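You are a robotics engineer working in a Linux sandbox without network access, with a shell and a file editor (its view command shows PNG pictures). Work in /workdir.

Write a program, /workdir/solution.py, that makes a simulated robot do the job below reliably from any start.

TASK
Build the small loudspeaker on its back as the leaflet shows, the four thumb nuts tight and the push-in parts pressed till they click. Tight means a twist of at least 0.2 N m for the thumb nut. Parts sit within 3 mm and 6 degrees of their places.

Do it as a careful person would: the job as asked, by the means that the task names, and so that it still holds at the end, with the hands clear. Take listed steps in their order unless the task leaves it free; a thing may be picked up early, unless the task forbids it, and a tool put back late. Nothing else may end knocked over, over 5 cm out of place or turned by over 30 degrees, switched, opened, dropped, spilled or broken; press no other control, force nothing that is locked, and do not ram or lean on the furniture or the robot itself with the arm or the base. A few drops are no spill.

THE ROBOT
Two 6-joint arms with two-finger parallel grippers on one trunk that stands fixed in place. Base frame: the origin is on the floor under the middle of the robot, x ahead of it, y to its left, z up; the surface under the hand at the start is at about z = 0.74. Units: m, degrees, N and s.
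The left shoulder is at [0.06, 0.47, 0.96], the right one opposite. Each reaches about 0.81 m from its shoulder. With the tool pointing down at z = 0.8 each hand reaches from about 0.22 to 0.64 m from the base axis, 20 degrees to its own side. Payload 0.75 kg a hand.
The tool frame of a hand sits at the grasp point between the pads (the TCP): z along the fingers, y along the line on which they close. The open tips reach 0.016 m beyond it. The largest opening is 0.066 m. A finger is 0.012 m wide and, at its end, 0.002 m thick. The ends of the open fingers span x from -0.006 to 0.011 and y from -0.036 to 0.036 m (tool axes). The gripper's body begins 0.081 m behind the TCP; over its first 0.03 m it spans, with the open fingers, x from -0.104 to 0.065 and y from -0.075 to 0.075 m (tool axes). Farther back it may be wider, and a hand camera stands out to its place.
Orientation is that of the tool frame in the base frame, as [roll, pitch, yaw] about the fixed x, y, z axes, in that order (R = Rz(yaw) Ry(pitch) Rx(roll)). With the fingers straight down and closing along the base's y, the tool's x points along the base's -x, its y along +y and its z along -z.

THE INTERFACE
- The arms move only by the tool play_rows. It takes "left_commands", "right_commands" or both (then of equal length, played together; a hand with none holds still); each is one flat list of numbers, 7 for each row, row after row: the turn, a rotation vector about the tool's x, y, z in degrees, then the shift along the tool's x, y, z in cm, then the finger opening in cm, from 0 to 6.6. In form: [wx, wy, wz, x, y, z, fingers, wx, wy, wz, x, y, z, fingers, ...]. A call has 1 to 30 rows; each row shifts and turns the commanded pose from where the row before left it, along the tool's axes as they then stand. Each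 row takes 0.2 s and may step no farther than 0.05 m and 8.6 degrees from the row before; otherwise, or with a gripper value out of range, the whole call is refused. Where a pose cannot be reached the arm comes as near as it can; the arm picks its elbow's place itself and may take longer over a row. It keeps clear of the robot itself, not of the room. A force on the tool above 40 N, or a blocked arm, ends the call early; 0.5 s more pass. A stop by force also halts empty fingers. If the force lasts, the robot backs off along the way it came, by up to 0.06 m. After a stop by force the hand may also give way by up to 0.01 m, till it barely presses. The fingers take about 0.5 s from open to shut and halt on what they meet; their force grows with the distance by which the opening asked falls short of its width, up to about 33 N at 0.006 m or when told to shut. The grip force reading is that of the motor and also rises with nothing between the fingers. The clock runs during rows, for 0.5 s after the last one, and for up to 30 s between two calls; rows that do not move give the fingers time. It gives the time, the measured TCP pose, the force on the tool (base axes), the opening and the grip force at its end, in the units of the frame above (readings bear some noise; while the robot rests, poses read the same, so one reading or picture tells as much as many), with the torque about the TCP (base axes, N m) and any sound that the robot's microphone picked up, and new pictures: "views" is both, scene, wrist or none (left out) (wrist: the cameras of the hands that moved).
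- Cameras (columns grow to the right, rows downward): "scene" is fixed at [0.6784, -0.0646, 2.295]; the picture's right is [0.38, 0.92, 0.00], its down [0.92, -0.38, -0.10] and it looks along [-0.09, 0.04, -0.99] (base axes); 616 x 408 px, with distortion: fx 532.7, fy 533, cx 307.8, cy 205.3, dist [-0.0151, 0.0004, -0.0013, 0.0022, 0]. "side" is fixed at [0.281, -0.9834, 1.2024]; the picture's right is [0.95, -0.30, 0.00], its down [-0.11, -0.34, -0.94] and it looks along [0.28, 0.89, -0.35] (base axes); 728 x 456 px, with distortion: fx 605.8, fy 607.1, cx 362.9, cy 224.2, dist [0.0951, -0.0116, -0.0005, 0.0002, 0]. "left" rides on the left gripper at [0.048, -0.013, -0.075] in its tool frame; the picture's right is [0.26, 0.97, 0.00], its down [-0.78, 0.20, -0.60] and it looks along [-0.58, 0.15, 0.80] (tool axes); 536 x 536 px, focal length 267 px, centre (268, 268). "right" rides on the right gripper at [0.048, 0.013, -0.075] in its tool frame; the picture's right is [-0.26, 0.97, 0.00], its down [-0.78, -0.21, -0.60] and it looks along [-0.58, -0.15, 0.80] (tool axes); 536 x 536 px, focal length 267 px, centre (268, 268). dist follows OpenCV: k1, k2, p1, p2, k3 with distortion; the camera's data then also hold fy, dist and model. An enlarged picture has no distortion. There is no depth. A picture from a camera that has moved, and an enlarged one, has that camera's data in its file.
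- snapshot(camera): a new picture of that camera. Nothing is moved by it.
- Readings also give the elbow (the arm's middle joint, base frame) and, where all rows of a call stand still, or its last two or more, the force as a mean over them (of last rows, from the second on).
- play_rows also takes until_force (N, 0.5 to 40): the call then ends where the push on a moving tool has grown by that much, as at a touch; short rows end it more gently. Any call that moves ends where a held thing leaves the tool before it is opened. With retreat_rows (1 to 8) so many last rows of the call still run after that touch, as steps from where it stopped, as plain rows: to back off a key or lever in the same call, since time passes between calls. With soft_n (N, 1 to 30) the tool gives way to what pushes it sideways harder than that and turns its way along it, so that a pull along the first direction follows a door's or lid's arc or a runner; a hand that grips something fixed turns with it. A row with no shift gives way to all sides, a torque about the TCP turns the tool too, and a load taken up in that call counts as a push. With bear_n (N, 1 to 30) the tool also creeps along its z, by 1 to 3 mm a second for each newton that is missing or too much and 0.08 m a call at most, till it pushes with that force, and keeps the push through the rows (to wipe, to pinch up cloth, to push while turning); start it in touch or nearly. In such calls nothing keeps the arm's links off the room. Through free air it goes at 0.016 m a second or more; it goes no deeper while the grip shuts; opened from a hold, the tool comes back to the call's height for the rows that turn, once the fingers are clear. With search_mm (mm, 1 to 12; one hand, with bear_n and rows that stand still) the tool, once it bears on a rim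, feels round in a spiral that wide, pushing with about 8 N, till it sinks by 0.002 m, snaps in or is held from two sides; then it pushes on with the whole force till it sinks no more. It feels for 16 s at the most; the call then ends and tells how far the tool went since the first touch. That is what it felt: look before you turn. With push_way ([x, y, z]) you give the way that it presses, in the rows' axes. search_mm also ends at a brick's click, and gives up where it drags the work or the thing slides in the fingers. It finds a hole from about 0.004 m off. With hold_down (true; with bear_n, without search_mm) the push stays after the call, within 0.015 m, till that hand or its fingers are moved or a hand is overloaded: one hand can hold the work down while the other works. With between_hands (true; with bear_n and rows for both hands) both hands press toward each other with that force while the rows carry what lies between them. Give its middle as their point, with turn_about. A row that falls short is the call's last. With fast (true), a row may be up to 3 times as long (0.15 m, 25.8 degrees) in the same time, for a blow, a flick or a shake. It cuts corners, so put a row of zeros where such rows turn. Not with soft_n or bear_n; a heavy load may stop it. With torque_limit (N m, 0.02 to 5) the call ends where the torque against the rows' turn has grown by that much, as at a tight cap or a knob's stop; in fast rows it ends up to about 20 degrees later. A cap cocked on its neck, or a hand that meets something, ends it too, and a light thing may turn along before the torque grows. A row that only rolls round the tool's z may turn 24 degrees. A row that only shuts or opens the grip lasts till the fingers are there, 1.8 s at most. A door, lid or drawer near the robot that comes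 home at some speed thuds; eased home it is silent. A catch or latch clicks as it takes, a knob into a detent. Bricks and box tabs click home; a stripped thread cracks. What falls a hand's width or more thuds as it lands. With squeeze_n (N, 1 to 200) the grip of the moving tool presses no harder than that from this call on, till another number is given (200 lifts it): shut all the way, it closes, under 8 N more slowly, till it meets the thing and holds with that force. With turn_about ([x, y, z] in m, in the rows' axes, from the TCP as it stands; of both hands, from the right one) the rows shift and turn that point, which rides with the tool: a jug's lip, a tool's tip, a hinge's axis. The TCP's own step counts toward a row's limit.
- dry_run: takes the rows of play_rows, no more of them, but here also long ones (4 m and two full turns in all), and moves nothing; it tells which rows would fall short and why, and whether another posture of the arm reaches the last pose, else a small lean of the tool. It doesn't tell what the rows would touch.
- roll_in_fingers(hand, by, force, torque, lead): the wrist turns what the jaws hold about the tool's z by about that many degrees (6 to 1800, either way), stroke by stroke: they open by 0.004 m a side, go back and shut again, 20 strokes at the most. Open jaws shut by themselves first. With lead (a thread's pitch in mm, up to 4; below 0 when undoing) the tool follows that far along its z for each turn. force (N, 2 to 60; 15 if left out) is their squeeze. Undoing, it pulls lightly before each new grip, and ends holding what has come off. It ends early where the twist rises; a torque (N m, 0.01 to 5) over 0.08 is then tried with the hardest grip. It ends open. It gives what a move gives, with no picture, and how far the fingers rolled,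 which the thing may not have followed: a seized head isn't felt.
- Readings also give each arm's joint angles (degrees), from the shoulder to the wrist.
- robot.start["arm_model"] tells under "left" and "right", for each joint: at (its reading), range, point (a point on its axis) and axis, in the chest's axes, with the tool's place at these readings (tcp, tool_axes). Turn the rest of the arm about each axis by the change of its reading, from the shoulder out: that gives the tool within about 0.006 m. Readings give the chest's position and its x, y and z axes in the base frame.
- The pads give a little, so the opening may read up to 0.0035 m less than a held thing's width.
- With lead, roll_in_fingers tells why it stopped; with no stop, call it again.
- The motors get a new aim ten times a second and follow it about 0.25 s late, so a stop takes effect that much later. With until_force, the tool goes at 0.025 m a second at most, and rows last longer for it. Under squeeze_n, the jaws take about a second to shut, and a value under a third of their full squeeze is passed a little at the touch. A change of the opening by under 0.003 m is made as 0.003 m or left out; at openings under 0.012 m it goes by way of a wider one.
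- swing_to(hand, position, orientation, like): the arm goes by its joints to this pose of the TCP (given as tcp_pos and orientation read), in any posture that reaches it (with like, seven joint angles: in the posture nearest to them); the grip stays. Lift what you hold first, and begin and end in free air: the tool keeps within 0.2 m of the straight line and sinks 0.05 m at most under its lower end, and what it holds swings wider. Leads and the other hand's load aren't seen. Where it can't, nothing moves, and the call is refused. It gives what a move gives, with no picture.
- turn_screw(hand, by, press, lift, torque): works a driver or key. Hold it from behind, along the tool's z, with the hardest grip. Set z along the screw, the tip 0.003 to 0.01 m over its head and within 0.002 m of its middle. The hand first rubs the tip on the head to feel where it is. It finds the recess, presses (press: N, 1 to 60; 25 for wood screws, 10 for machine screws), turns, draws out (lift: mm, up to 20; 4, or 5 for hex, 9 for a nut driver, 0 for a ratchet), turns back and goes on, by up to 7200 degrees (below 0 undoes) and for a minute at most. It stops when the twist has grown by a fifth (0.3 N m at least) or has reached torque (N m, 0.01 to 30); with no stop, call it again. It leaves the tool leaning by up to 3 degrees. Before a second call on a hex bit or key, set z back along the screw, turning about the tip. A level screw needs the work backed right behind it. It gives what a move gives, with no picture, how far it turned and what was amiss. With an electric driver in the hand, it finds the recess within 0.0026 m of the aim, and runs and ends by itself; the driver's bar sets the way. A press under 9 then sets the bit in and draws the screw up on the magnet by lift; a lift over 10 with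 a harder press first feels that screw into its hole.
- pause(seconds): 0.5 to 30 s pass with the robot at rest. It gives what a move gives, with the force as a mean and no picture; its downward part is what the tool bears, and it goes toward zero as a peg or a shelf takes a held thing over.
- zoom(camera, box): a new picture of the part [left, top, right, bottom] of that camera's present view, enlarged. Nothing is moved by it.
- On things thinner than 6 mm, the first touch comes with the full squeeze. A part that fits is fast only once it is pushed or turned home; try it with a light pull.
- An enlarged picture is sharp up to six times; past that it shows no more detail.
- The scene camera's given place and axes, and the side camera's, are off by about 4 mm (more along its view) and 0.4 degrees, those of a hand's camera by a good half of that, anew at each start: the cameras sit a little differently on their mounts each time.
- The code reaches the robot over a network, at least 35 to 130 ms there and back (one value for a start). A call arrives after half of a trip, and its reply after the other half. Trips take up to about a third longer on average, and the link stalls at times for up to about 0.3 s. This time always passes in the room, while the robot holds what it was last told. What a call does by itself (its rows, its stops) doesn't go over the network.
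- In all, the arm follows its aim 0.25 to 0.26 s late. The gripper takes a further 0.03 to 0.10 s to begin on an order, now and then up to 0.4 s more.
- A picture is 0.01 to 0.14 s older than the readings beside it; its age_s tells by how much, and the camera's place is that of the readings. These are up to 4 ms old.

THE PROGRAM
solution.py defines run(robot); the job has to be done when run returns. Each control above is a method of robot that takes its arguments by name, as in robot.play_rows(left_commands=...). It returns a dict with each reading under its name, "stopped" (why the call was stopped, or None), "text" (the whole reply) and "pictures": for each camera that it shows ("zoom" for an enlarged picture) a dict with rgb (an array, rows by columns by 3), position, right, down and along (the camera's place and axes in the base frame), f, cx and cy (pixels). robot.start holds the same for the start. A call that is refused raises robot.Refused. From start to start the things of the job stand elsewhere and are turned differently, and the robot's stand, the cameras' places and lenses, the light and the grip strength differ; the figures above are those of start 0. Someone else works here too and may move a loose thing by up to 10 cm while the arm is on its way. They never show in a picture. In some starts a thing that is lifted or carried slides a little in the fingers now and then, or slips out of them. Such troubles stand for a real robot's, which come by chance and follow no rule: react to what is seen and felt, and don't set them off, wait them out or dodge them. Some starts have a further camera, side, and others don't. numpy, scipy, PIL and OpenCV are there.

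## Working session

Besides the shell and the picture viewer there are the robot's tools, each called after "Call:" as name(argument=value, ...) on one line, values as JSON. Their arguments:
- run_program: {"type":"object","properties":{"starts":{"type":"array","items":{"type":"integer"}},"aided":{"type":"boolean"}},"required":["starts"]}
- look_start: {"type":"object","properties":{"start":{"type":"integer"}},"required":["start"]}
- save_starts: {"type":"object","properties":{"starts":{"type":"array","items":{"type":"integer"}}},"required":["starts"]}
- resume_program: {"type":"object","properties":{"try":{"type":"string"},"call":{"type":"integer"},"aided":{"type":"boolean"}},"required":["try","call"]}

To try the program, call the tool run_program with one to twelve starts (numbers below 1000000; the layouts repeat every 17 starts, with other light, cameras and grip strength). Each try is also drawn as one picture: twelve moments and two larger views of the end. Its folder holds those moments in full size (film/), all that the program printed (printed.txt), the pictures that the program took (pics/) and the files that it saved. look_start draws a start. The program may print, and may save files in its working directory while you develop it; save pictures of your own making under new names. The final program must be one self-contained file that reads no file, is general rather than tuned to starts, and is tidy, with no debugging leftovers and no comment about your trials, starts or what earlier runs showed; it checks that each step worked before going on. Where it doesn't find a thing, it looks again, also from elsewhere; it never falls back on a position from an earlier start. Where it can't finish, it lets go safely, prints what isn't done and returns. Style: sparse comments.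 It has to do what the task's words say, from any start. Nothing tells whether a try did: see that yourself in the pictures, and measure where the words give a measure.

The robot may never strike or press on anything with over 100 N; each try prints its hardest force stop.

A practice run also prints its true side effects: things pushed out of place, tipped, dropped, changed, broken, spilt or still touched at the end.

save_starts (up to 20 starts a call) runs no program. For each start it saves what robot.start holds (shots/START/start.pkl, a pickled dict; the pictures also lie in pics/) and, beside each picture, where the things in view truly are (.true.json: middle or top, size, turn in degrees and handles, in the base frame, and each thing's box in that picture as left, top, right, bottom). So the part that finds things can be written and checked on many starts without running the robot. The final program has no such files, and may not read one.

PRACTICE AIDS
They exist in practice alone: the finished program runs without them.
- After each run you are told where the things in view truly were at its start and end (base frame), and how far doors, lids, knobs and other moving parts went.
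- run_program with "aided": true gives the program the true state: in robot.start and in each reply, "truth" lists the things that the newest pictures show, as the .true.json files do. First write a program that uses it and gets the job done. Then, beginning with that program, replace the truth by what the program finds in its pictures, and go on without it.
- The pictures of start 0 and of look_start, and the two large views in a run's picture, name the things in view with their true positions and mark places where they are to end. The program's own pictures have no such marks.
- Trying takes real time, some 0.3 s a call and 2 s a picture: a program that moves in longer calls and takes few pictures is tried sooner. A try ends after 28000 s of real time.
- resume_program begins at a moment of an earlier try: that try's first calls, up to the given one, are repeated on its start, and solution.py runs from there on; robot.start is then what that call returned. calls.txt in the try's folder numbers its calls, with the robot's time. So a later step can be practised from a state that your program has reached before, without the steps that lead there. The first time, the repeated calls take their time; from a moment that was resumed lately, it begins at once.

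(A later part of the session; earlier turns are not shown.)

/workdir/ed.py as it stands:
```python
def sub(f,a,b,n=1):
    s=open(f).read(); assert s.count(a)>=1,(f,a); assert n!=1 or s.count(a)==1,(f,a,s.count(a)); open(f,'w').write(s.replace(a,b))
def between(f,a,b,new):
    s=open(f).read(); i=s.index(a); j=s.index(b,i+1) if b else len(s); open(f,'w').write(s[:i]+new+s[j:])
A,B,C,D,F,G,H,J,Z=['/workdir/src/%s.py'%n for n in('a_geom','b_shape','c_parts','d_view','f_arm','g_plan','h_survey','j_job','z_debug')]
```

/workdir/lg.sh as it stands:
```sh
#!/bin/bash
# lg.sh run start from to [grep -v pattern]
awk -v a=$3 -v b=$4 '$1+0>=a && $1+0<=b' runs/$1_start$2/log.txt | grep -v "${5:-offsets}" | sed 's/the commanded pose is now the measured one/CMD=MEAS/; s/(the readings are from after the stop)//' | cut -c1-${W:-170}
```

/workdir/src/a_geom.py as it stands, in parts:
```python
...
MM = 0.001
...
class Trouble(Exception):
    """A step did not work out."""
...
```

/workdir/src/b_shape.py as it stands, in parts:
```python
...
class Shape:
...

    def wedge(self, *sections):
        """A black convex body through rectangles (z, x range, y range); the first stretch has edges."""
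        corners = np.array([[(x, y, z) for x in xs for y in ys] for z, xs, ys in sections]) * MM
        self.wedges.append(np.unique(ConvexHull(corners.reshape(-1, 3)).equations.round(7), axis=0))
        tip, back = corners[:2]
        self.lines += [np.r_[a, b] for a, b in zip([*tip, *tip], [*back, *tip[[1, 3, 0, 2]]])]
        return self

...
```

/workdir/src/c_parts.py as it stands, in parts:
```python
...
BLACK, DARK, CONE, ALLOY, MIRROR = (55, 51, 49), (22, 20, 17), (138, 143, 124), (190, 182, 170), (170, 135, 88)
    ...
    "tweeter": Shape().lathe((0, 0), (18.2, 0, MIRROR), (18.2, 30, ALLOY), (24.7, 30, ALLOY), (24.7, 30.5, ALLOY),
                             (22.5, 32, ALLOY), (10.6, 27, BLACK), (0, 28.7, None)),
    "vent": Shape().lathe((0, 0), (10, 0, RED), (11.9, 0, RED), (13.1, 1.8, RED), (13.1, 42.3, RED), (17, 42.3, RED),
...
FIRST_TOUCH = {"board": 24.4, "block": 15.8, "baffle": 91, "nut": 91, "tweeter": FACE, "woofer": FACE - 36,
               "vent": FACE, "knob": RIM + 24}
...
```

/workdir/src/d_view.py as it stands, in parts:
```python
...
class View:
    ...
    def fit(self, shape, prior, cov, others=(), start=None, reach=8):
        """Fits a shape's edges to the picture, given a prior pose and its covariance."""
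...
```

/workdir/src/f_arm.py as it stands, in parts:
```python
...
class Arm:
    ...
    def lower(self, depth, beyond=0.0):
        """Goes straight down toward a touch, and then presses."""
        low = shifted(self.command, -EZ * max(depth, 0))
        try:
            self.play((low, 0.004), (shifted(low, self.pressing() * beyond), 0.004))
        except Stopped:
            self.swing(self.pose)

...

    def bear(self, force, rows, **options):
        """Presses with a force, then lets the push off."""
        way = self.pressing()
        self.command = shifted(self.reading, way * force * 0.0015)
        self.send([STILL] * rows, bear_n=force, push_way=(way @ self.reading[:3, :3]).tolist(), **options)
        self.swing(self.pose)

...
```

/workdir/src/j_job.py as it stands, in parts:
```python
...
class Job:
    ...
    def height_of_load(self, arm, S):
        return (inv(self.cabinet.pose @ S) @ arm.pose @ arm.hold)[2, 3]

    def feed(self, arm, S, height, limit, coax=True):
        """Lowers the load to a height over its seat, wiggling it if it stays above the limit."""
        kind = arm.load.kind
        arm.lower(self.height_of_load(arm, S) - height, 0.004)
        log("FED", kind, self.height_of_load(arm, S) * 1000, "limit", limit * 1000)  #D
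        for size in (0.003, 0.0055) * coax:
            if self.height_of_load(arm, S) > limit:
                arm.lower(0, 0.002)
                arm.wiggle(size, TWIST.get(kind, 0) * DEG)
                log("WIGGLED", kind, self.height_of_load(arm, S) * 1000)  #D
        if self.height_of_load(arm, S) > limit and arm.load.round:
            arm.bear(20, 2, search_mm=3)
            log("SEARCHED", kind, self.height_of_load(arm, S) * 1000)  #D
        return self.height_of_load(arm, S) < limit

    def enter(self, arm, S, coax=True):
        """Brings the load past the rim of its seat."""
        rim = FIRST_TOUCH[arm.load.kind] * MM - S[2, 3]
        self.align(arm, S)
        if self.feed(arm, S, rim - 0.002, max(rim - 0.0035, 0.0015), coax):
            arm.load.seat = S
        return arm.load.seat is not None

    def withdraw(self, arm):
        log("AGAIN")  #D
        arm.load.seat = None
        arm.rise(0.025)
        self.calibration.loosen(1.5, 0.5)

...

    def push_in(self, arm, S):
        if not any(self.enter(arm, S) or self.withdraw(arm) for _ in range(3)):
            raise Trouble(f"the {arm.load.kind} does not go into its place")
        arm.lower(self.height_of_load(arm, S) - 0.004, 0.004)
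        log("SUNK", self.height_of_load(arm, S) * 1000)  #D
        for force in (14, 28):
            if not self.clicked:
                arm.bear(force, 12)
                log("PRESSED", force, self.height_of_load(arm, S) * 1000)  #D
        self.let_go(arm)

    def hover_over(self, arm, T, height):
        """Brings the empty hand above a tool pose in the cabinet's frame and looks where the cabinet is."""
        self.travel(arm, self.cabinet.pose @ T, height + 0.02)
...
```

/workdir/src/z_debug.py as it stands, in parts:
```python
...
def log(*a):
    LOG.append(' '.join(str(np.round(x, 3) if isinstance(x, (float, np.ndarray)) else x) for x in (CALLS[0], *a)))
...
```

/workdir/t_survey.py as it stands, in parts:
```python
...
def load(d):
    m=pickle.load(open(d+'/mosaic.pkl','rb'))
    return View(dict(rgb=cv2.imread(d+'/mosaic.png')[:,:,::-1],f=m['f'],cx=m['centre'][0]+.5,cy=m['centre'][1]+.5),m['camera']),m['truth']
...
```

```bash
cd /workdir; cat src/g_plan.py src/e_kin.py
```

```text
# ---------------------------------------------------------------- planning

ROOM = np.array([[0.21, -0.52], [0.68, 0.56]])
CELL = 0.004
TILTS = np.radians([0, -10, 10, -20, 20, -28, 28, -35, 35, -41, 41, -47, 47, -52, 52])
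REGRASP = 1.6
GYRATION = 0.085  # the mean lever of the table's friction on the cabinet


class Grasp:
    """An arm, a grip, and the tool's pose in the part's frame before and after the fingers shut."""

    def __init__(self, arm, grip, taking, tool, tilt, cost):
        self.arm, self.grip, self.taking, self.tool, self.tilt, self.cost = arm, grip, taking, tool, tilt, cost


def cheapest(options, surcharge, tries=400, slack=0.0):
    """Of (cost, option) pairs the best, or one within slack of it, with a surcharge that is slow to work out."""
    best = (np.inf, None)
    for cost, option in sorted(options, key=lambda o: o[0])[:tries]:
        if cost + slack >= best[0]:
            break
        best = min(best, (cost + surcharge(option), option), key=lambda o: o[0])
    return best


def glide(start, goal, share):
    """The cabinet's pose on its way over the table, clear of the robot's stand."""
    step = offset(goal, start) * share
    T = nudged(start, step * (1, 1, 0, 0, 0, 1))
    return shifted(T, EX * max(0, STAND[0] + 0.02 - apply(T, CLOUDS["cabinet"])[:, 0].min()))


def rests(part, grasps):
    """How a part may be set down at the origin: as it lies, or turned up by a quarter at the most."""
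    R = part.pose[:3, :3]
    ups = [EZ] if part.upright else [EZ, R[2]]
    if part.inverted:
        sides = [-unit(g.tool[:3, 2] * (1, 1, 0)) for g in grasps if abs(g.tilt) > 33 * DEG]
        ups = np.unique(np.round([-EZ, *sides], 3), axis=0)
    turned = [pose(R=turn_onto(R @ up, EZ) @ R) for up in ups]
    return [shifted(T, EZ * (TABLE - apply(T, part.cloud)[:, 2].min())) for T in turned]


def cramped(cabinet):
    """Whether the cabinet is so near the robot's stand that the baffle might come down on that."""
    return cabinet.footprint[:, 0].min() < STAND[0] + 0.003


class Bench:
    """What lies where, and how the hands can get at it."""

    def __init__(self, arms):
        self.arms, self.parts, self.reserved = arms, [], []
        self.clutter, self.unseen = np.zeros((0, 2)), None

    def of_kind(self, kind):
        return [p for p in self.parts if p.kind == kind]

    def loose(self, kind=None):
        return [p for p in self.parts if not p.fitted and p.kind != "cabinet" and kind in (None, p.kind)]

    def missing(self, kind):
        return max(0, STOCK[kind][0] - len(self.of_kind(kind)))

    def others(self, view, *skip):
        """The bodies that may hide the first of these parts."""
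        box = view.project(apply(skip[0].pose, skip[0].cloud))[0]
        seen = [(p, view.project(apply(p.pose, p.cloud))[0]) for p in self.parts if p not in skip]
        return [(p.shape, p.pose) for p, uv in seen if (uv.min(0) < box.max(0)).all() and (uv.max(0) > box.min(0)).all()]

    def clearance(self, X, skip):
        room = [0.06, np.maximum(X[:, 0] - STAND[0], X[:, 2] - STAND[1]).min()]
        for part in self.parts:
            near = X[np.linalg.norm(X - part.place, axis=1) < np.linalg.norm(part.cloud, axis=1).max() + 0.06]
            if part not in skip and len(near):
                room.append(part.shape.distance(apply(inv(part.pose), near)))
        return min(room)

    def crowding(self, T, opening, skip, least=0.002):
        X = apply(T, hand_cloud(opening))
        room = min(self.clearance(X, skip), X[:len(BODY), 2].min() - TABLE - 0.006)
        cost = (max(0, 0.016 - room) / 0.01) ** 2 + (max(0, 0.007 - room) / 0.003) ** 2
        return np.inf if room < least else cost + max(0, X[:, 1].max() - 0.61) * 30

    def grasps(self, part, arms):
        """All grasps within the arms' range, with a cost that leaves out how crowded they are."""
        found, axis, lying = [], part.pose[:3, 2], not (part.upright or part.inverted)
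        up, across = EZ if lying else axis * np.sign(axis[2]), unit(np.cross(EZ, axis))
        floor = TABLE if part.seat is None else apply(part.pose, part.cloud)[:, 2].min() + 0.001
        for grip in GRIPS[part.kind] if part.upright else GRIPS_LYING.get(part.kind, ()):
            if lying:
                lines = [np.cross(across, EZ) if grip.heading == AXIAL else across]
            else:
                headings = {None: range(0, 180, 15), AXIAL: []}.get(grip.heading, [grip.heading])
                lines = [part.pose[:3, :3] @ level(a * DEG) for a in headings]
            point = apply(part.pose, grip.point)
            for line, sign, tilt in itertools.product(lines, (-1, 1), TILTS[np.abs(TILTS) <= grip.lean]):
                y, z = sign * line, turn(line * tilt) @ -up
                R = np.c_[np.cross(y, z), y, z]
                T = pose(point - R @ PAD, R)
                T = shifted(T, EZ * max(0, floor + 0.002 - apply(T, FINGER_CLOUD)[:, 2].min()))
                for arm, twist in itertools.product(arms, grip.skews):
                    for short in (0, grip.short) if abs(tilt) > 40 * DEG else (0,):
                        tool = shifted(T, -short * level(bearing(z)))
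                        taking = pose(point, turn(EZ * twist)) @ shifted(tool, -point)
                        cost = arm.strain(taking, WEIGHT.get(part.kind, 0)) + abs(tilt) + grip.penalty + 3 * abs(twist)
                        if cost < np.inf:
                            found.append(Grasp(arm, grip, inv(part.pose) @ taking, inv(part.pose) @ tool, tilt,
                                               cost + 2.5 * (short > 0)))
        return found

    def grasp_crowding(self, part, grasp, least):
        return self.crowding(part.pose @ grasp.taking, grasp.grip.opening, [part], least)

    def varied_grasps(self, part):
        """The best few grasps for each arm and tilt."""
        every, chosen = sorted(self.grasps(part, self.arms), key=lambda g: g.cost), []
        for arm, tilt in itertools.product(self.arms, set(np.abs(TILTS))):
            nested = part.seat is not None and tilt == 0  # the fingertips may have to touch what it has fallen on
            free = []
            for k, grasp in enumerate(g for g in every if g.arm is arm and abs(g.tilt) == tilt):
                if k >= (96 if nested else 24) and len(free) > 3:
                    break
                grasp.cost += self.grasp_crowding(part, grasp, -0.008 if nested else 0.002)
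                free += [grasp] * bool(grasp.cost < np.inf)
            chosen += sorted(free, key=lambda g: g.cost)[:4]
        return chosen

    def seat_for(self, part, grasp, work, seat):
        """The cost of seating a part with this grasp, and its pose in the cabinet's frame."""
        def options():
            yaws = np.arange(0, 360, 15) if part.round else (0, 180) if part.kind == "block" else (0,)
            if part.kind == "nut":
                yaws = [grasp.arm.joints(work @ pose(seat) @ grasp.tool)[5] / DEG + STROKE - 5]
            for yaw in yaws:
                S = pose(seat, turn(EZ * yaw * DEG))
                T = work @ S @ grasp.tool
                outward = (S @ grasp.tool)[:2, 0] @ seat[:2] / 0.1
                high = shifted(T, EZ * (FIRST_TOUCH[part.kind] * MM - seat[2] + 0.008))
                yield grasp.arm.strain(high) + 0.4 * (1.3 - outward), S

        skip = [part, *self.of_kind("baffle")]
        return cheapest(options(), lambda S: min(2, 0.3 * self.crowding(work @ S @ grasp.tool, grasp.grip.opening, skip)))

    def direct(self, part, work, seat):
        """A grasp with which an arm can both take the part and seat it, or None; less choosy after each move."""
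        if not part.upright:
            return None
        least, lean = 0.002 if part.visited or part.seat is not None else 0.006, 0.4 * (len(part.visited) > 2)
        grasps = self.grasps(part, self.fitters(part.kind, work, seat))
        options = [(g.cost, g) for g in grasps if g.grip.penalty == 0 and abs(g.tilt) <= lean * (part.kind == "baffle")]
        return cheapest(options, lambda g: self.grasp_crowding(part, g, least) + self.seat_for(part, g, work, seat)[0])[1]

    def fitters(self, kind, work, seat):
        reach = {arm: arm.radius(apply(work, seat + GRIPS[kind][0].point)) for arm in self.arms}
        return [arm for arm in self.arms if reach[arm] < max(0.578, min(reach.values()) + 1e-6)]

    def free_room(self, skip):
        """Gives a function that tells how far points on the table are from the nearest thing but these."""
        def cells(p):
            return np.round((p[..., :2] - ROOM[0] + 0.1) / CELL).astype(np.int32)

        free = np.ones(cells(ROOM[1] + 0.1)[::-1], np.uint8)
        for part in self.parts:
            if part not in skip:
                corners = cells(part.footprint)
                cv2.fillConvexPoly(free, corners, 0)
                cv2.polylines(free, [corners], True, 0, 9 if part.kind == "cabinet" else 1)
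        at = cells(self.clutter)
        at = at[((at >= 0) & (at < free.shape[::-1])).all(1)]
        free[at[:, 1], at[:, 0]] = 0
        if self.unseen is not None and skip[0].kind != "baffle":
            cv2.fillConvexPoly(free, cells(self.unseen), 0)
        for area in self.reserved:
            cv2.fillConvexPoly(free, cells(area), 0)
            cv2.polylines(free, [cells(area)], True, 0, 9)
        distance = cv2.distanceTransform(free, cv2.DIST_L2, 5) * CELL

        def room(p):
            at = np.clip(cells(p), 0, np.array(free.shape[::-1]) - 1)
            inside = ((p[..., :2] > ROOM[0]) & (p[..., :2] < ROOM[1])).all(-1)
            return distance[at[..., 1], at[..., 0]] * inside

        return room

    def work_left(self, p, axis, fitters):
        """How much more handling a part needs that rests at p with its axis pointing this way."""
        def fetch(r):
            near = (np.clip(r - 0.51, 0, None) / 0.07) ** 2 + (np.clip(0.33 - r, 0, None) / 0.05) ** 2
            return np.where(r < 0.565, near, REGRASP * (1 + (r > 0.67)) + 6 * (r - 0.5))

        if axis[2] > 0.9:
            return np.min([fetch(arm.radius(p)) for arm in fitters], axis=0)
        standing_up = [fetch(arm.radius(p + 0.17 * axis)) + 0.5 * REGRASP * (arm not in fitters)
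                       + (unit((arm.shoulder - p)[..., :2]) @ axis[:2]) ** 2 for arm in self.arms]
        return REGRASP * (1 + 2 * (axis[2] < -0.7)) + np.min(standing_up, axis=0)

    def relay(self, part, fitters):
        """A grasp and a resting pose on the table from which the part is easier to fit; None if there is none.

        The baffle may be given a place that has to be cleared first.
        """
        movable = [p for p in self.loose() if part.kind == "baffle" and p is not part]
        grasps, room, bare = self.varied_grasps(part), self.free_room([part]), self.free_room([part, *movable])
        spots = np.array([(x, y, 0) for x in np.arange(0.23, 0.66, 0.015) for y in np.arange(-0.5, 0.55, 0.015)])
        options, now = [], self.work_left(part.place, part.pose[:3, 2], fitters)
        for rest, yaw in itertools.product(rests(part, grasps), np.radians(np.arange(0, 360, 20))):
            rest = flat_pose(0, 0, 0, yaw) @ rest
            rim = outline_of(apply(rest, part.cloud))
            rim = np.vstack([rim * k + np.roll(rim, 1, axis=0) * (1 - k) for k in np.arange(0, 1, 0.06)])
            footprint = np.unique(np.round(np.vstack([rim * k for k in (1, 0.7, 0.4, 0.1)]) / CELL), axis=0) * CELL
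            gap = room(spots[:, None, :2] + footprint).min(1)
            covered = sum((np.abs((p.place - spots) @ rest[:3, :2]) < part.cloud[:, :2].max(0) + p.cloud[:, :2].max() + 0.016)
                          .all(1) for p in movable) * (gap <= 0.012)
            if movable:
                gap = np.where(covered, bare(spots[:, None, :2] + footprint).min(1), gap)
            left = self.work_left(spots, rest[:3, 2], fitters)
            tried = sum(np.linalg.norm((spots - p)[:, :2], axis=1) < 0.04 for p in part.visited)
            cost = (np.where(gap > 0.012, (np.clip(0.045 - gap, 0, None) / 0.03) ** 2, np.inf) + REGRASP * covered + tried
                    + left + 1.5 * (left > REGRASP) + 5 * (left > max(now - 1, 0.8))
                    + np.linalg.norm((spots - part.place)[:, :2], axis=1))
            for grasp in grasps:
                T = rest @ grasp.tool
                wrist = spots + T[:3, 3] - WRIST * T[:3, 2] - grasp.arm.shoulder
                far = np.linalg.norm(wrist, axis=1)
                total = cost + np.where((far < 0.594) & (far > 0.3), (np.clip(far - 0.56, 0, None) / 0.05) ** 2, np.inf)
                level_fingers = abs(T[2, 1]) < 0.1 or not part.inverted
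                if T[2, 2] < -0.55 and level_fingers and apply(T, BODY)[:, 2].min() > TABLE + 0.006:
                    for k in np.argsort(total)[:24:3]:
                        options.append((total[k] + grasp.cost, (grasp, shifted(rest, spots[k]))))

        def next_grasp(rest):
            moved = Part(part.kind, rest)
            if moved.upright:
                last = self.work_left(moved.place, EZ, fitters) < REGRASP
                useful = [g for g in self.grasps(moved, fitters if last else self.arms) if g.grip.penalty == last * g.tilt == 0]
            else:
                useful = [g for g in self.grasps(moved, self.arms) if g.tool[2, 2] < (0.83 if moved.inverted else -0.55)]
            crowding = cheapest([(g.cost, g) for g in useful],
                                lambda g: self.crowding(rest @ g.taking, g.grip.opening, [part]), 12)[0]
            return min(3, 0.3 * crowding)

        def surcharge(option):
            grasp, rest = option
            cost = grasp.arm.strain(rest @ grasp.tool, WEIGHT.get(part.kind, 0))
            if cost < np.inf:
                cost += self.crowding(rest @ grasp.tool, grasp.grip.opening, [part])
            if cost < np.inf:
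                key = rest.round(3).tobytes()
                onward[key] = onward[key] if key in onward else next_grasp(rest)
                cost += onward[key]
            return cost

        onward = {}
        return cheapest(options, surcharge, 1500, 0.35)[1]

    def site(self, cabinet, inertia):
        """Where the cabinet should stand so that the hands reach all its seats from straight above."""
        def reach_cost(arm, p):
            r = arm.radius(p)
            return np.inf if r > 0.572 else (max(0, r - 0.53) / 0.05) ** 2

        owners = {kind: [min(self.arms, key=lambda arm: arm.radius(p.place)) for p in self.loose(kind)] for kind in GRIPS}

        def fitting_cost(T):
            total = 0
            for kind, seat in SEATS:
                handover = 5 * REGRASP if kind == "baffle" else REGRASP
                point = apply(T, np.array(seat) * MM + GRIPS[kind][0].point)
                total += min(reach_cost(arm, point) + handover * np.mean([o is not arm for o in owners[kind]] or [0])
                             for arm in self.arms)
            return total

        staying = 30 * max(0, cabinet.place[0] - STAND[0] - 0.11) + 20 * cramped(cabinet) - inertia
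        options = [(fitting_cost(cabinet.pose) + staying, cabinet.pose)]
        for yaw, y in itertools.product(np.radians([90, 270]), np.arange(-0.2, 0.2, 0.01)):
            T = flat_pose(0, y, TABLE, yaw)
            T = shifted(T, EX * (STAND[0] + 0.025 - apply(T, cabinet.cloud)[:, 0].min()))
            options.append((fitting_cost(T) + 1.5 * abs(offset(T, cabinet.pose)[5]), T))

        def surcharge(T):
            return sum(10 if p.kind == "baffle" else 0.7 * REGRASP for p in self.in_the_way(self.swept(cabinet, T)))

        return cheapest(options, surcharge)[1]

    def swept(self, cabinet, goal):
        way = [apply(glide(cabinet.pose, goal, k), cabinet.cloud) for k in np.linspace(0, 1, 7)]
        return outline_of(np.vstack([*way, apply(goal, cabinet.cloud * (1.09, 1.15, 1))]))

    def in_the_way(self, area):
        return [part for part in self.loose()
                if max(cv2.pointPolygonTest(area, p.tolist(), True) for p in part.footprint) > -0.012]

    def haul(self, cabinet, goal):
        """The grasp on a wall that takes the cabinet farthest toward its site, and the poses on that way."""
        way = [glide(cabinet.pose, goal, k) for k in np.linspace(0, 1, 11)]
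        (dx, dy, *_, angle), options = offset(goal, cabinet.pose), []
        for grasp in self.grasps(cabinet, self.arms):
            strains = list(itertools.takewhile(np.isfinite, (grasp.arm.strain(T @ grasp.tool) for T in way)))
            x, y, _ = way[5][:3, :3] @ grasp.grip.point
            wrench = abs(GYRATION ** 2 * angle - x * dy + y * dx) / norm([dx, dy, GYRATION * angle])
            if len(strains) > 1:
                cost = grasp.cost + 1.5 * max(strains) + 0.6 * (len(way) - len(strains)) + 6 * wrench
                options.append((cost, (grasp, way[:len(strains)])))
        return cheapest(options, lambda o: max(self.crowding(T @ o[0].tool, 0.03, [cabinet]) for T in o[1][::2]))[1]

# ---------------------------------------------------------------- arm kinematics

SHOULDER = {"left": np.array([0.06, 0.47, 0.96]), "right": np.array([0.06, -0.47, 0.96])}
UPPER, FORE, WRIST = np.array([0.06, 0.0, 0.3]), 0.3, 0.1997
AXES = (EZ, EY, EY, EX, EY, EX)
HAND_AXES = np.array([[0.0, 0, 1], [0, 1, 0], [-1, 0, 0]])
LIMITS = np.radians([[-150, -60, -60, -100, 10, -166], [150, 69.4, 70, 100, 120, 166]])


def forward(side, q):
    """Tool pose and its Jacobian for joint angles q (the elbow reads 0 at a right angle)."""
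    p, R, points, axes = SHOULDER[side], np.eye(3), [], []
    for angle, axis, link in zip(q, AXES, (0 * EX, UPPER, FORE * EX, 0 * EX, WRIST * EX, 0 * EX)):
        points.append(p)
        axes.append(R @ axis)
        R = R @ turn(axis * angle)
        p = p + R @ link
    return pose(p, R @ HAND_AXES), np.c_[np.cross(axes, p - np.array(points)), axes].T


def inverse(side, T):
    """Joint angles for a tool pose, with the arm stretched toward it if it is too far."""
    w = T[:3, 3] - WRIST * T[:3, 2] - SHOULDER[side]
    upper, far = norm(UPPER), norm(w)
    lift = np.arccos(np.clip((upper ** 2 + far ** 2 - FORE ** 2) / (2 * upper * far), -1, 1))
    bend = np.arccos(np.clip((far ** 2 - upper ** 2 - FORE ** 2) / (2 * upper * FORE), -1, 1))
    slope = np.arctan2(w[2], norm(w[:2])) + lift
    heading, shoulder = bearing(w), np.arctan2(UPPER[2], UPPER[0]) - slope
    M = (turn(EZ * heading) @ turn(EY * (bend - slope))).T @ T[:3, :3] @ HAND_AXES.T
    return np.array([heading, shoulder, bend - slope - shoulder, np.arctan2(M[1, 0], -M[2, 0]),
                     np.arccos(np.clip(M[0, 0], -1, 1)), np.arctan2(M[0, 1], M[0, 2])])
```

```bash
cd /workdir; python3 t64.py vent woofer board | awk '/=====/ || /, [0-9.-]+, .SNK/ || /P28/ {print}' | cut -c1-190; python3 t64.py vent woofer board | grep -o "=====.*\|SNK:[0-9.-]*" | tr '\n' ' ' | sed 's/SNK://g'
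```

```text
===== vent
036_start108 493 est [-0.1 -0.3] true [0. 0.] err [0.1 0.3] [39.2, 34.3, 'SNK:3.9', 'P14:-0.5']
036_start108 531 est [0.2 0.3] true [ 0. -1.] err [-0.2 -1.3] [35.4, 'SNK:2.4', 'P14:0.8', 'P28:1.5']
036_start109 534 est [-0.2  0.9] true [0. 0.] err [ 0.2 -0.9] [40.5, 34.2, 'SNK:6.6', 'P14:-0.3']
036_start113 512 est [0.  0.3] true [0. 0.] err [ 0.  -0.3] [38.8, 34.8, 'SNK:4.4', 'P14:0.2', 'P28:0.6']
036_start118 582 est [0.2 0.4] true [0. 0.] err [-0.2 -0.4] [39.1, 34.7, 'SNK:4.6', 'P14:0.2']
036_start118 635 est [-0.2  0.4] true [0. 0.] err [ 0.2 -0.4] [36.1, 'SNK:1.3', 'P14:0.3', 'P28:1.0']
038_start115 559 est [0.5 0.3] true [1. 0.] err [ 0.5 -0.3] [39.1, 33.9, 'SNK:5.5', 'P14:-0.4']
038_start115 606 est [ 0.2 -0.3] true [ 0. -1.] err [-0.2 -0.7] [38.0, 'SNK:0.8', 'P14:0.3', 'P28:-0.4']
038_start124 487 est [-0.1  0.5] true [0. 0.] err [ 0.1 -0.5] [36.4, 'SNK:2.0', 'P14:1.3', 'P28:1.8']
038_start142 531 est [-0.2 -0.1] true [ 0. -1.] err [ 0.2 -0.9] [36.0, 'SNK:1.8', 'P14:1.3', 'P28:1.9']
038_start142 585 est [0.1 1. ] true [0. 0.] err [-0.1 -1. ] [39.8, 33.6, 'SNK:7.1', 'P14:-0.8']
038_start143 511 est [-0.5  0.4] true [0. 0.] err [ 0.5 -0.4] [39.1, 35.1, 'SNK:6.6', 'P14:-0.6']
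038_start148 505 est [0.6 0.2] true [1. 0.] err [ 0.4 -0.2] [38.5, 'SNK:4.6', 'P14:0.7', 'P28:1.1']
038_start148 557 est [0.3 0.3] true [1. 0.] err [ 0.7 -0.3] [37.1, 'SNK:1.0', 'P14:0.2', 'P28:0.8']
038_start150 507 est [0.9 0.4] true [1. 0.] err [ 0.1 -0.4] [39.2, 34.4, 'SNK:5.1', 'P14:-0.1']
039_start152 562 est [ 0.2 -0.5] true [ 0. -1.] err [-0.2 -0.5] [36.7, 'SNK:0.8', 'P14:-0.2', 'P28:0.3']
039_start155 588 est [-1.3  1. ] true [-1.  1.] err [0.3 0. ] [39.0, 33.0, 'SNK:6.3', 'P14:-0.6']
039_start157 524 est [-0.3  0.3] true [-1.  0.] err [-0.7 -0.3] [37.2, 'SNK:1.2', 'P14:0.9', 'P28:1.4']
039_start158 508 est [0.  0.2] true [0. 0.] err [ 0.  -0.2] [37.1, 'SNK:1.2', 'P14:1.3', 'P28:2.1']
039_start159 575 est [-0.7 -0.9] true [-2.  0.] err [-1.3  0.9] [40.4, 34.7, 'SNK:6.0', 'P14:0.5']
039_start160 527 est [0.4 0.5] true [0. 0.] err [-0.4 -0.5] [40.2, 35.0, 'SNK:5.2', 'P14:-0.5']
039_start161 530 est [-0.8 -0.5] true [ 0. -1.] err [ 0.8 -0.5] [39.0, 33.0, 'SNK:6.3', 'P14:1.0', 'P28:0.4']
039_start162 615 est [-0.1  0.2] true [0. 0.] err [ 0.1 -0.2] [39.4, 33.9, 'SNK:4.6', 'P14:-0.5']
039_start163 535 est [-0.3  0.3] true [ 0. -1.] err [ 0.3 -1.3] [37.1, 'SNK:1.1', 'P14:0.7', 'P28:1.1']
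===== woofer
036_start105 458 est [0.4 0.2] true [0. 0.] err [-0.4 -0.2] [3.0, 'SNK:0.8', 'P14:0.9', 'P28:-6.0']
036_start108 449 est [-0.3  0. ] true [-1.  0.] err [-0.7  0. ] [3.3, 'SNK:1.1', 'P14:1.7', 'P28:-4.8']
036_start109 490 est [0.6 0.6] true [0. 0.] err [-0.6 -0.6] [3.6, 'SNK:1.2', 'P14:1.1', 'P28:-4.8']
036_start111 433 est [-0.5 -0. ] true [0. 0.] err [0.5 0. ] [3.3, 'SNK:2.9', 'P14:3.0', 'P28:-2.0']
036_start112 462 est [ 0.2 -0.8] true [ 0. -1.] err [-0.2 -0.2] [2.4, 'SNK:0.9', 'P14:2.8', 'P28:-3.7']
036_start113 468 est [0.2 0.1] true [0. 0.] err [-0.2 -0.1] [2.9, 'SNK:1.3', 'P14:1.2', 'P28:-2.4']
036_start116 447 est [-0.5  0.2] true [-1.  0.] err [-0.5 -0.2] [4.2, 'SNK:2.9', 'P14:2.1', 'P28:-6.0']
036_start118 542 est [-0.4  0.6] true [0. 0.] err [ 0.4 -0.6] [4.3, 'SNK:1.8', 'P14:2.0', 'P28:-3.0']
036_start119 552 est [-0.1  0. ] true [ 0. -1.] err [ 0.1 -1. ] [3.4, 'SNK:1.3', 'P14:1.3', 'P28:-4.6']
036_start120 516 est [-0.1  0.2] true [1. 0.] err [ 1.1 -0.2] [5.5, 1.0, 'SNK:0.9', 'P14:1.5', 'P28:-3.8']
038_start115 512 est [-0.6 -0.1] true [-1.  0.] err [-0.4  0.1] [5.8, 0.9, 'SNK:0.8', 'P14:1.4', 'P28:-3.0']
038_start124 464 est [-0.2  0.5] true [0. 0.] err [ 0.2 -0.5] [2.0, 'SNK:1.3', 'P14:1.5', 'P28:-2.0']
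038_start142 491 est [-0.3  0.5] true [0. 0.] err [ 0.3 -0.5] [4.2, 'SNK:1.6', 'P14:1.0', 'P28:-5.5']
038_start143 466 est [ 0.5 -0. ] true [1. 0.] err [0.5 0. ] [3.0, 'SNK:1.0', 'P14:1.0', 'P28:-6.6']
038_start144 453 est [0.9 0.1] true [ 1. -1.] err [ 0.1 -1.1] [3.2, 'SNK:1.7', 'P14:1.4', 'P28:-4.5']
038_start145 497 est [ 0.6 -0.1] true [0. 1.] err [-0.6  1.1] [3.0, 'SNK:0.8', 'P14:1.8', 'P28:-5.2']
038_start146 472 est [ 0.2 -0. ] true [1. 0.] err [0.8 0. ] [3.6, 'SNK:3.0', 'P14:4.1', 'P28:-0.7']
038_start147 503 est [-0.5  0.2] true [-1.  0.] err [-0.5 -0.2] [4.7, 'SNK:3.5', 'P14:1.4', 'P28:-6.5']
038_start148 463 est [ 0.3 -0. ] true [1. 0.] err [0.7 0. ] [3.1, 'SNK:1.2', 'P14:1.3', 'P28:-2.9']
038_start149 468 est [-0.5 -0.2] true [-1. -1.] err [-0.5 -0.8] [5.5, 1.1, 'SNK:0.9', 'P14:1.1', 'P28:-3.0']
038_start150 463 est [-0.2  0.9] true [0. 0.] err [ 0.2 -0.9] [2.7, 'SNK:0.8', 'P14:0.9', 'P28:-7.6']
038_start151 546 est [-0.1  0.1] true [-1.  0.] err [-0.9 -0.1] [3.4, 'SNK:1.5', 'P14:1.5', 'P28:-7.6']
039_start152 520 est [-0.7 -0.2] true [0. 0.] err [0.7 0.2] [3.4, 'SNK:1.7', 'P14:1.3', 'P28:-4.0']
039_start153 564 est [-0.8  0.5] true [-1.  0.] err [-0.2 -0.5] [4.4, 'SNK:1.4', 'P14:1.3', 'P28:-2.4']
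039_start154 528 est [-0.6  0.5] true [0. 1.] err [0.6 0.5] [4.2, 'SNK:1.5', 'P14:1.4', 'P28:-4.3']
039_start155 540 est [ 0.8 -0.1] true [0. 0.] err [-0.8  0.1] [3.9, 'SNK:1.2', 'P14:0.8', 'P28:-2.7']
039_start157 501 est [ 0.7 -0.1] true [ 1. -1.] err [ 0.3 -0.9] [1.7, 'SNK:1.1', 'P14:1.3', 'P28:-8.0']
039_start158 482 est [ 0.3 -0.3] true [ 0. -1.] err [-0.3 -0.7] [3.0, 'SNK:1.7', 'P14:2.0', 'P28:-3.5']
039_start159 490 est [-0.7  0.1] true [-1.  0.] err [-0.3 -0.1] [2.3, 'SNK:1.5', 'P14:1.1', 'P28:-5.0']
039_start160 483 est [0.6 0.2] true [1. 0.] err [ 0.4 -0.2] [2.9, 'SNK:1.1', 'P14:1.3', 'P28:-7.8']
039_start161 442 est [0.4 0.3] true [1. 0.] err [ 0.6 -0.3] [3.4, 'SNK:1.0', 'P14:1.0', 'P28:-4.7']
039_start162 557 est [-0.4 -0.3] true [0. 0.] err [0.4 0.3] [4.9, 'SNK:2.9', 'P14:2.2', 'P28:-3.3']
039_start163 442 est [-0.2  0.6] true [0. 0.] err [ 0.2 -0.6] [4.7, 'SNK:0.9', 'P14:0.6', 'P28:-6.1']
===== board
036_start116 97 est [0.1 0.5] true [ 2. -3.] err [ 1.9 -3.5] [7.2, -0.6, 'SNK:-0.7']
===== vent 1.2 1.5 3.9 2.4 6.6 2.3 1.4 1.1 4.2 2.0 4.4 9.5 2.2 1.3 4.6 1.3 2.2 2.8 1.1 1.3 5.5 0.8 2.0 1.0 1.8 7.1 6.6 3.7 0.8 1.4 0.9 1.1 2.6 1.7 1.3 2.6 4.6 1.0 1.2 2.3 5.1 2.7 2.0 4.7 0.8 5.3 1.0 2.7 10.3 3.2 6.3 1.8 1.2 2.1 1.2 5.0 1.1 6.0 5.2 2.8 0.6 6.3 4.6 1.9 1.5 1.1 ===== woofer 0.8 1.1 1.2 2.9 0.9 1.3 2.9 1.8 1.3 0.9 0.8 1.3 1.6 1.0 1.7 0.8 3.0 3.5 1.2 0.9 0.8 1.5 1.7 1.4 1.5 1.2 1.1 1.7 1.5 1.1 1.0 2.9 0.9 ===== board 0.2 0.4 -0.0 0.3 -0.1 0.4 0.0 -0.7 0.7 0.4 0.2 -0.4 0.2 -0.0 0.0 0.7 0.4 0.3 0.2 0.7 0.5 0.6 0.9 0.4 -0.1 -0.0 0.3 -0.2 0.5 0.5 -0.1 0.4 0.1 -0.0 0.1 0.5 
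```

```bash
cd /workdir; cp -r src src_old9; cat > p6.py <<'EOF'
from ed import *
sub(B,'''    def wedge(self, *sections):''','''    def stress(self, radius):
        """Makes the ring of this radius count threefold in a fit."""
        self.rings += 2 * [ring for ring in self.rings if np.isclose(ring[3], radius * MM)]
        return self

    def wedge(self, *sections):''')
sub(C,"(10.6, 27, BLACK), (0, 28.7, None)),","(10.75, 27.3, BLACK), (0, 29, None)).stress(10.75),")
between(J,"        if self.height_of_load(arm, S) > limit and arm.load.round:","        return self.height_of_load(arm, S) < limit","")
between(J,"    def push_in(self, arm, S):","        for force in (14, 28):",'''    def push_in(self, arm, S):
        """Presses a part home, once a light push has shown that it does not jam."""
        leeway = max(0.4 * (FIRST_TOUCH[arm.load.kind] * MM - S[2, 3]), 0.0045)
        for k in range(4):
            if self.enter(arm, S):
                arm.lower(self.height_of_load(arm, S) - 0.004, 0.004)
                log("SUNK", self.height_of_load(arm, S) * 1000)  #D
                if self.clicked or self.height_of_load(arm, S) < leeway + 0.001 * k:
                    break
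            self.withdraw(arm)
        else:
            raise Trouble(f"the {arm.load.kind} does not go into its place")
''')
sub(F,"def bear(self, force, rows, **options):","def bear(self, force, rows):")
sub(F,"push_way=(way @ self.reading[:3, :3]).tolist(), **options)","push_way=(way @ self.reading[:3, :3]).tolist())")
EOF
python3 p6.py; grep -n "bear(" src/*.py; W=150 ./lg.sh 039 155 160 200 "offsets\|cand\|descend\|rise\| call \|swing"; W=150 ./lg.sh 039 162 100 135 "offsets\|cand\|descend\|rise\| call \|swing"
```

```text
src/f_arm.py:183:    def bear(self, force, rows):
src/j_job.py:459:                arm.bear(force, 12)
src/j_job.py:478:        arm.bear(30, 16)
163 fit 37 block q 0.69 n 130 [-0.5 -0.8 -1.0] [0.0 -0.0 0.2]
163 TRUTH block [0.552, 0.481, 0.752] -90.0 0 [0.74, 0.764]
165 GRIP block gap 49.1 width 49.4
167 fit 38 block q 0.77 n 183 [1.2 0.0 -2.3] [-0.1 -2.4 -0.1]
167 hold block [ 1.   0.1 27.8] [ 0.046  0.    -0.999]
170 fit 39 block q 0.43 n 186 [-1.7 0.9 -1.0] [-0.2 -1.5 0.0]
170 fit 40 block q 0.79 n 164 [0.2 0.0 -10.6] [-0.2 -0.2 0.0]
170 SLID [0.2 0.0 -10.6] [-0.2 -0.2 0.0]
170 hold block [ 1.6  0.2 36.1] [ 0.008  0.002 -1.   ]
170 fit 41 cabinet q 0.83 n 465 [0.1 -0.1 0.8] [-0.1 -0.1 -0.1]
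170 MISS block [1.8 -2.3 99.3] [-0.6 2.0 -0.2]
170 TRUTH block [0.273, 0.104, 0.873] -90.0 6 [0.859, 0.887]
172 fit 42 block q 0.78 n 166 [-0.1 -0.1 -0.6] [0.0 0.6 0.2]
172 hold block [ 1.6  0.1 36.7] [-0.002  0.001 -1.   ]
172 fit 43 cabinet q 0.82 n 578 [-0.1 -0.5 0.5] [0.0 0.3 0.1]
172 MISS block [-0.1 -0.3 -1.0] [-0.4 0.1 0.1]
172 TRUTH block [0.271, 0.106, 0.774] -90.0 3 [0.761, 0.787]
173 FED block 1.861 limit 2.0
174 FED block -0.356 limit 2.0
175 fit 44 block q 0.6 n 165 [-1.1 -0.2 -0.2] [-0.2 3.9 -0.1]
175 fit 45 block q 0.76 n 124 [-1.0 0.9 -1.9] [1.6 4.7 0.5]
175 fit 46 block q 0.86 n 131 [-1.9 0.2 4.2] [1.4 5.7 0.4]
175 SLID [-1.9 0.2 -0.8] [1.4 5.7 0.4]
175 hold block [ 3.5  0.4 36.9] [-0.092 -0.022 -0.995]
175 fit 47 cabinet q 0.85 n 573 [-0.0 -0.1 0.3] [0.0 0.2 0.1]
175 MISS block [-0.7 -0.3 -0.4] [0.4 5.0 0.4]
175 TRUTH block [0.271, 0.106, 0.765] -90.0 8 [0.75, 0.78]
178 fit 48 cabinet q 0.81 n 677 [0.3 -0.3 0.2] [-0.0 0.2 0.1]
178 FLAT 0.656
178 fit 49 block q 0.86 n 123 [-0.6 -0.1 -0.1] [1.5 5.9 0.5]
178 SEATED block 0.861 [1.3 -0.6 -0.2] [1.5 5.9 0.5] []
178 TRUTH block [0.271, 0.106, 0.765] -90.0 8 [0.75, 0.78]
178 TRUTH cabinet [0.296, 0.057, 0.785] -90.0 0 [0.74, 0.831]
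191 fit 50 cabinet q 0.9 n 735 [-0.4 1.2 0.6] [0.0 0.1 -0.1]
191 found baffle [ 0.687 -0.295  0.754] [0.014 0.07  0.997] 1.35
191 found woofer [0.635 0.375 0.74 ] [ 0.    -0.001  1.   ] 1.36
191 found vent [0.452 0.373 0.753] [-0.992 -0.092  0.087] 1.41
191 found vent [0.449 0.512 0.753] [ 0.758 -0.646  0.087] 1.32
191 found tweeter [0.519 0.34  0.74 ] [0. 0. 1.] 1.22
191 found block [0.642 0.484 0.74 ] [-0.  0.  1.] 1.26
191 found nut [ 0.372 -0.218  0.74 ] [-0. -0.  1.] 1.32
191 found nut [ 0.41  -0.158  0.74 ] [-0. -0.  1.] 1.29
191 found nut [0.35  0.309 0.74 ] [-0.  0.  1.] 1.28
191 found nut [ 0.489 -0.188  0.74 ] [-0. -0.  1.] 1.19
191 found knob [0.685 0.156 0.74 ] [ 0. -0.  1.] 1.29
194 fit 51 cabinet q 0.8 n 593 [0.3 0.3 0.3] [-0.2 0.1 -0.2]
194 fit 52 block q 0.9 n 81 [-1.8 -1.2 0.9] [-0.7 7.1 0.2]
194 fit 53 block q 0.93 n 80 [-2.5 1.8 -0.5] [3.2 6.9 0.8]
194 AT SEAT block 0.925 [-2.5 1.8 6.5] [3.2 6.9 0.8]
194 INSTALL block left [0.269 0.109 0.757]
198 fit 54 block q 0.92 n 112 [0.2 -1.8 -4.3] [-0.3 0.5 -0.0]
198 TRUTH block [0.271, 0.106, 0.765] -90.0 8 [0.75, 0.78]
200 GRIP block gap 49.4 width 49.4
100 fit 33 block q 0.73 n 187 [-1.9 -0.4 -1.0] [-0.5 -0.5 -0.1]
100 fit 34 block q 0.83 n 183 [-1.6 -0.4 -1.1] [-0.6 -4.1 0.4]
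100 fit 35 block q 0.83 n 183 [-1.6 -0.4 3.8] [-0.6 -4.1 0.4]
100 hold block [-0.5  0.4 26. ] [-0.006 -0.011 -1.   ]
100 fit 36 cabinet q 0.88 n 490 [0.3 -0.4 -0.2] [-0.0 -0.2 0.1]
100 MISS block [-1.4 4.5 73.1] [1.0 0.3 0.7]
100 TRUTH block [0.323, -0.018, 0.847] -89.0 2 [0.834, 0.86]
102 fit 37 block q 0.74 n 188 [0.7 0.2 0.5] [0.5 -1.6 -0.3]
102 fit 38 block q 0.75 n 191 [0.9 0.7 1.1] [-0.3 -1.6 0.1]
102 fit 39 block q 0.78 n 177 [-2.5 -0.4 3.0] [-0.7 2.5 0.2]
102 hold block [ 2.  -0.1 24.5] [-0.024  0.005 -1.   ]
102 fit 40 cabinet q 0.88 n 512 [0.4 -0.0 0.6] [-0.2 -0.2 -0.1]
102 MISS block [2.7 1.0 -1.7] [1.2 -1.0 -0.1]
102 TRUTH block [0.324, -0.021, 0.771] -90.0 1 [0.758, 0.783]
104 fit 41 block q 0.65 n 182 [-0.6 0.0 -0.3] [0.2 -0.5 -0.1]
104 fit 42 block q 0.75 n 180 [-2.5 -0.5 -1.9] [-0.9 1.8 0.3]
104 fit 43 block q 0.59 n 127 [3.5 -1.1 -2.1] [-0.3 -0.8 0.2]
104 hold block [ 0.8  0.1 25.4] [-0.006  0.001 -1.   ]
104 fit 44 cabinet q 0.9 n 479 [0.2 -0.1 0.5] [-0.1 -0.2 -0.1]
104 MISS block [-1.7 0.9 -1.4] [0.0 1.1 0.1]
104 TRUTH block [0.321, -0.021, 0.772] -90.0 1 [0.759, 0.785]
106 fit 45 block q 0.71 n 183 [-0.6 0.1 -0.3] [0.1 -0.0 -0.1]
106 fit 46 block q 0.71 n 181 [-0.8 0.1 -0.5] [0.9 0.3 -0.7]
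106 fit 47 block q 0.8 n 175 [-2.7 -0.2 2.8] [-0.3 2.4 -0.1]
106 hold block [ 0.8 -0.  25.3] [ 0.003 -0.001 -1.   ]
106 fit 48 cabinet q 0.9 n 489 [0.3 0.1 0.1] [-0.1 -0.2 -0.0]
106 MISS block [-0.9 0.6 -0.0] [-0.4 0.7 0.2]
106 TRUTH block [0.322, -0.022, 0.773] -90.0 1 [0.761, 0.786]
108 fit 49 block q 0.77 n 189 [-0.1 0.3 0.1] [0.4 -0.5 -0.2]
108 hold block [ 1.3 -0.2 24.9] [-0.005  0.003 -1.   ]
108 fit 50 cabinet q 0.91 n 477 [0.2 -0.1 0.2] [-0.1 -0.1 -0.1]
108 MISS block [0.0 2.8 -2.2] [0.7 -0.0 -0.2]
108 TRUTH block [0.322, -0.02, 0.771] -90.0 0 [0.759, 0.783]
110 fit 51 block q 0.68 n 186 [-0.6 0.1 -0.3] [0.1 0.2 -0.1]
110 fit 52 block q 0.84 n 180 [-2.7 -0.1 -2.1] [-0.4 2.6 -0.0]
110 SLID [-2.7 -0.1 -2.1] [-0.4 2.6 -0.0]
110 hold block [-1.3  0.2 27.1] [ 0.049 -0.01  -0.999]
110 fit 53 cabinet q 0.89 n 527 [-0.1 -0.1 -0.0] [-0.0 -0.1 0.0]
110 MISS block [-3.3 -2.2 -0.6] [-1.2 3.0 0.2]
110 TRUTH block [0.322, -0.024, 0.775] -90.0 1 [0.763, 0.787]
112 fit 54 block q 0.82 n 179 [0.2 -0.1 0.4] [-0.1 -0.2 0.1]
112 hold block [-1.1  0.2 26.7] [ 0.046 -0.012 -0.999]
112 fit 55 cabinet q 0.89 n 525 [0.1 -0.0 0.4] [-0.0 -0.2 -0.0]
112 MISS block [1.6 -1.3 1.6] [-0.4 -0.1 0.2]
112 TRUTH block [0.325, -0.023, 0.777] -90.0 3 [0.764, 0.79]
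113 FED block 1.916 limit 2.0
114 FED block 1.123 limit 2.0
115 fit 56 block q 0.77 n 150 [-0.1 -0.1 -0.3] [-0.1 -1.3 0.3]
115 hold block [-1.4  0.2 27.5] [ 0.027 -0.012 -1.   ]
115 fit 57 cabinet q 0.91 n 545 [0.2 0.0 0.2] [-0.0 -0.1 0.0]
115 MISS block [0.4 -1.5 0.6] [-0.9 -1.6 0.5]
115 TRUTH block [0.324, -0.024, 0.766] -90.0 5 [0.752, 0.78]
118 fit 58 cabinet q 0.89 n 609 [-0.1 0.3 -0.1] [-0.1 -0.2 0.1]
118 FLAT 0.502
118 fit 59 block q 0.85 n 123 [2.4 -1.7 1.7] [-0.9 -7.3 0.1]
118 SEATED block 0.853 [0.0 -1.4 1.5] [-0.9 -7.3 0.1] []
118 TRUTH block [0.324, -0.024, 0.765] -90.0 9 [0.75, 0.78]
118 TRUTH cabinet [0.299, 0.028, 0.785] 90.0 0 [0.74, 0.831]
130 fit 60 cabinet q 0.89 n 769 [-0.4 -0.3 -0.6] [-0.1 0.1 0.0]
130 found baffle [ 0.694 -0.465  0.751] [-0.018  0.043  0.999] 1.38
130 found woofer [0.607 0.042 0.74 ] [-0.001 -0.001  1.   ] 1.37
130 found vent [0.34  0.211 0.753] [-0.996 -0.009  0.087] 1.42
130 found vent [0.713 0.396 0.753] [ 0.993 -0.085  0.087] 1.36
130 found tweeter [0.644 0.46  0.74 ] [-0.  0.  1.] 1.26
130 found block [0.487 0.188 0.74 ] [-0.  0.  1.] 1.38
130 found nut [ 0.556 -0.076  0.74 ] [0. 0. 1.] 1.3
130 found nut [ 0.512 -0.286  0.74 ] [0. 0. 1.] 1.25
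130 found nut [ 0.355 -0.321  0.74 ] [ 0. -0.  1.] 1.25
130 found nut [ 0.379 -0.49   0.74 ] [ 0. -0.  1.] 1.22
130 found knob [ 0.615 -0.105  0.74 ] [-0. -0.  1.] 1.33
133 fit 61 cabinet q 0.8 n 641 [-0.2 -0.6 0.1] [-0.0 -0.0 -0.1]
133 fit 62 block q 0.95 n 59 [1.0 -2.2 2.5] [-1.0 -5.4 -0.3]
133 fit 63 block q 0.93 n 82 [-1.6 -2.2 -0.6] [0.2 -0.6 -0.2]
133 AT SEAT block 0.949 [1.0 -2.2 3.5] [-1.0 -5.4 -0.3]
133 INSTALL block left [ 0.324 -0.025  0.754]
```

```bash
cd /workdir; python3 crop.py runs/039_start162 4 400 106:0 110:0 110:1 115:0
```

```text
(no output)
```

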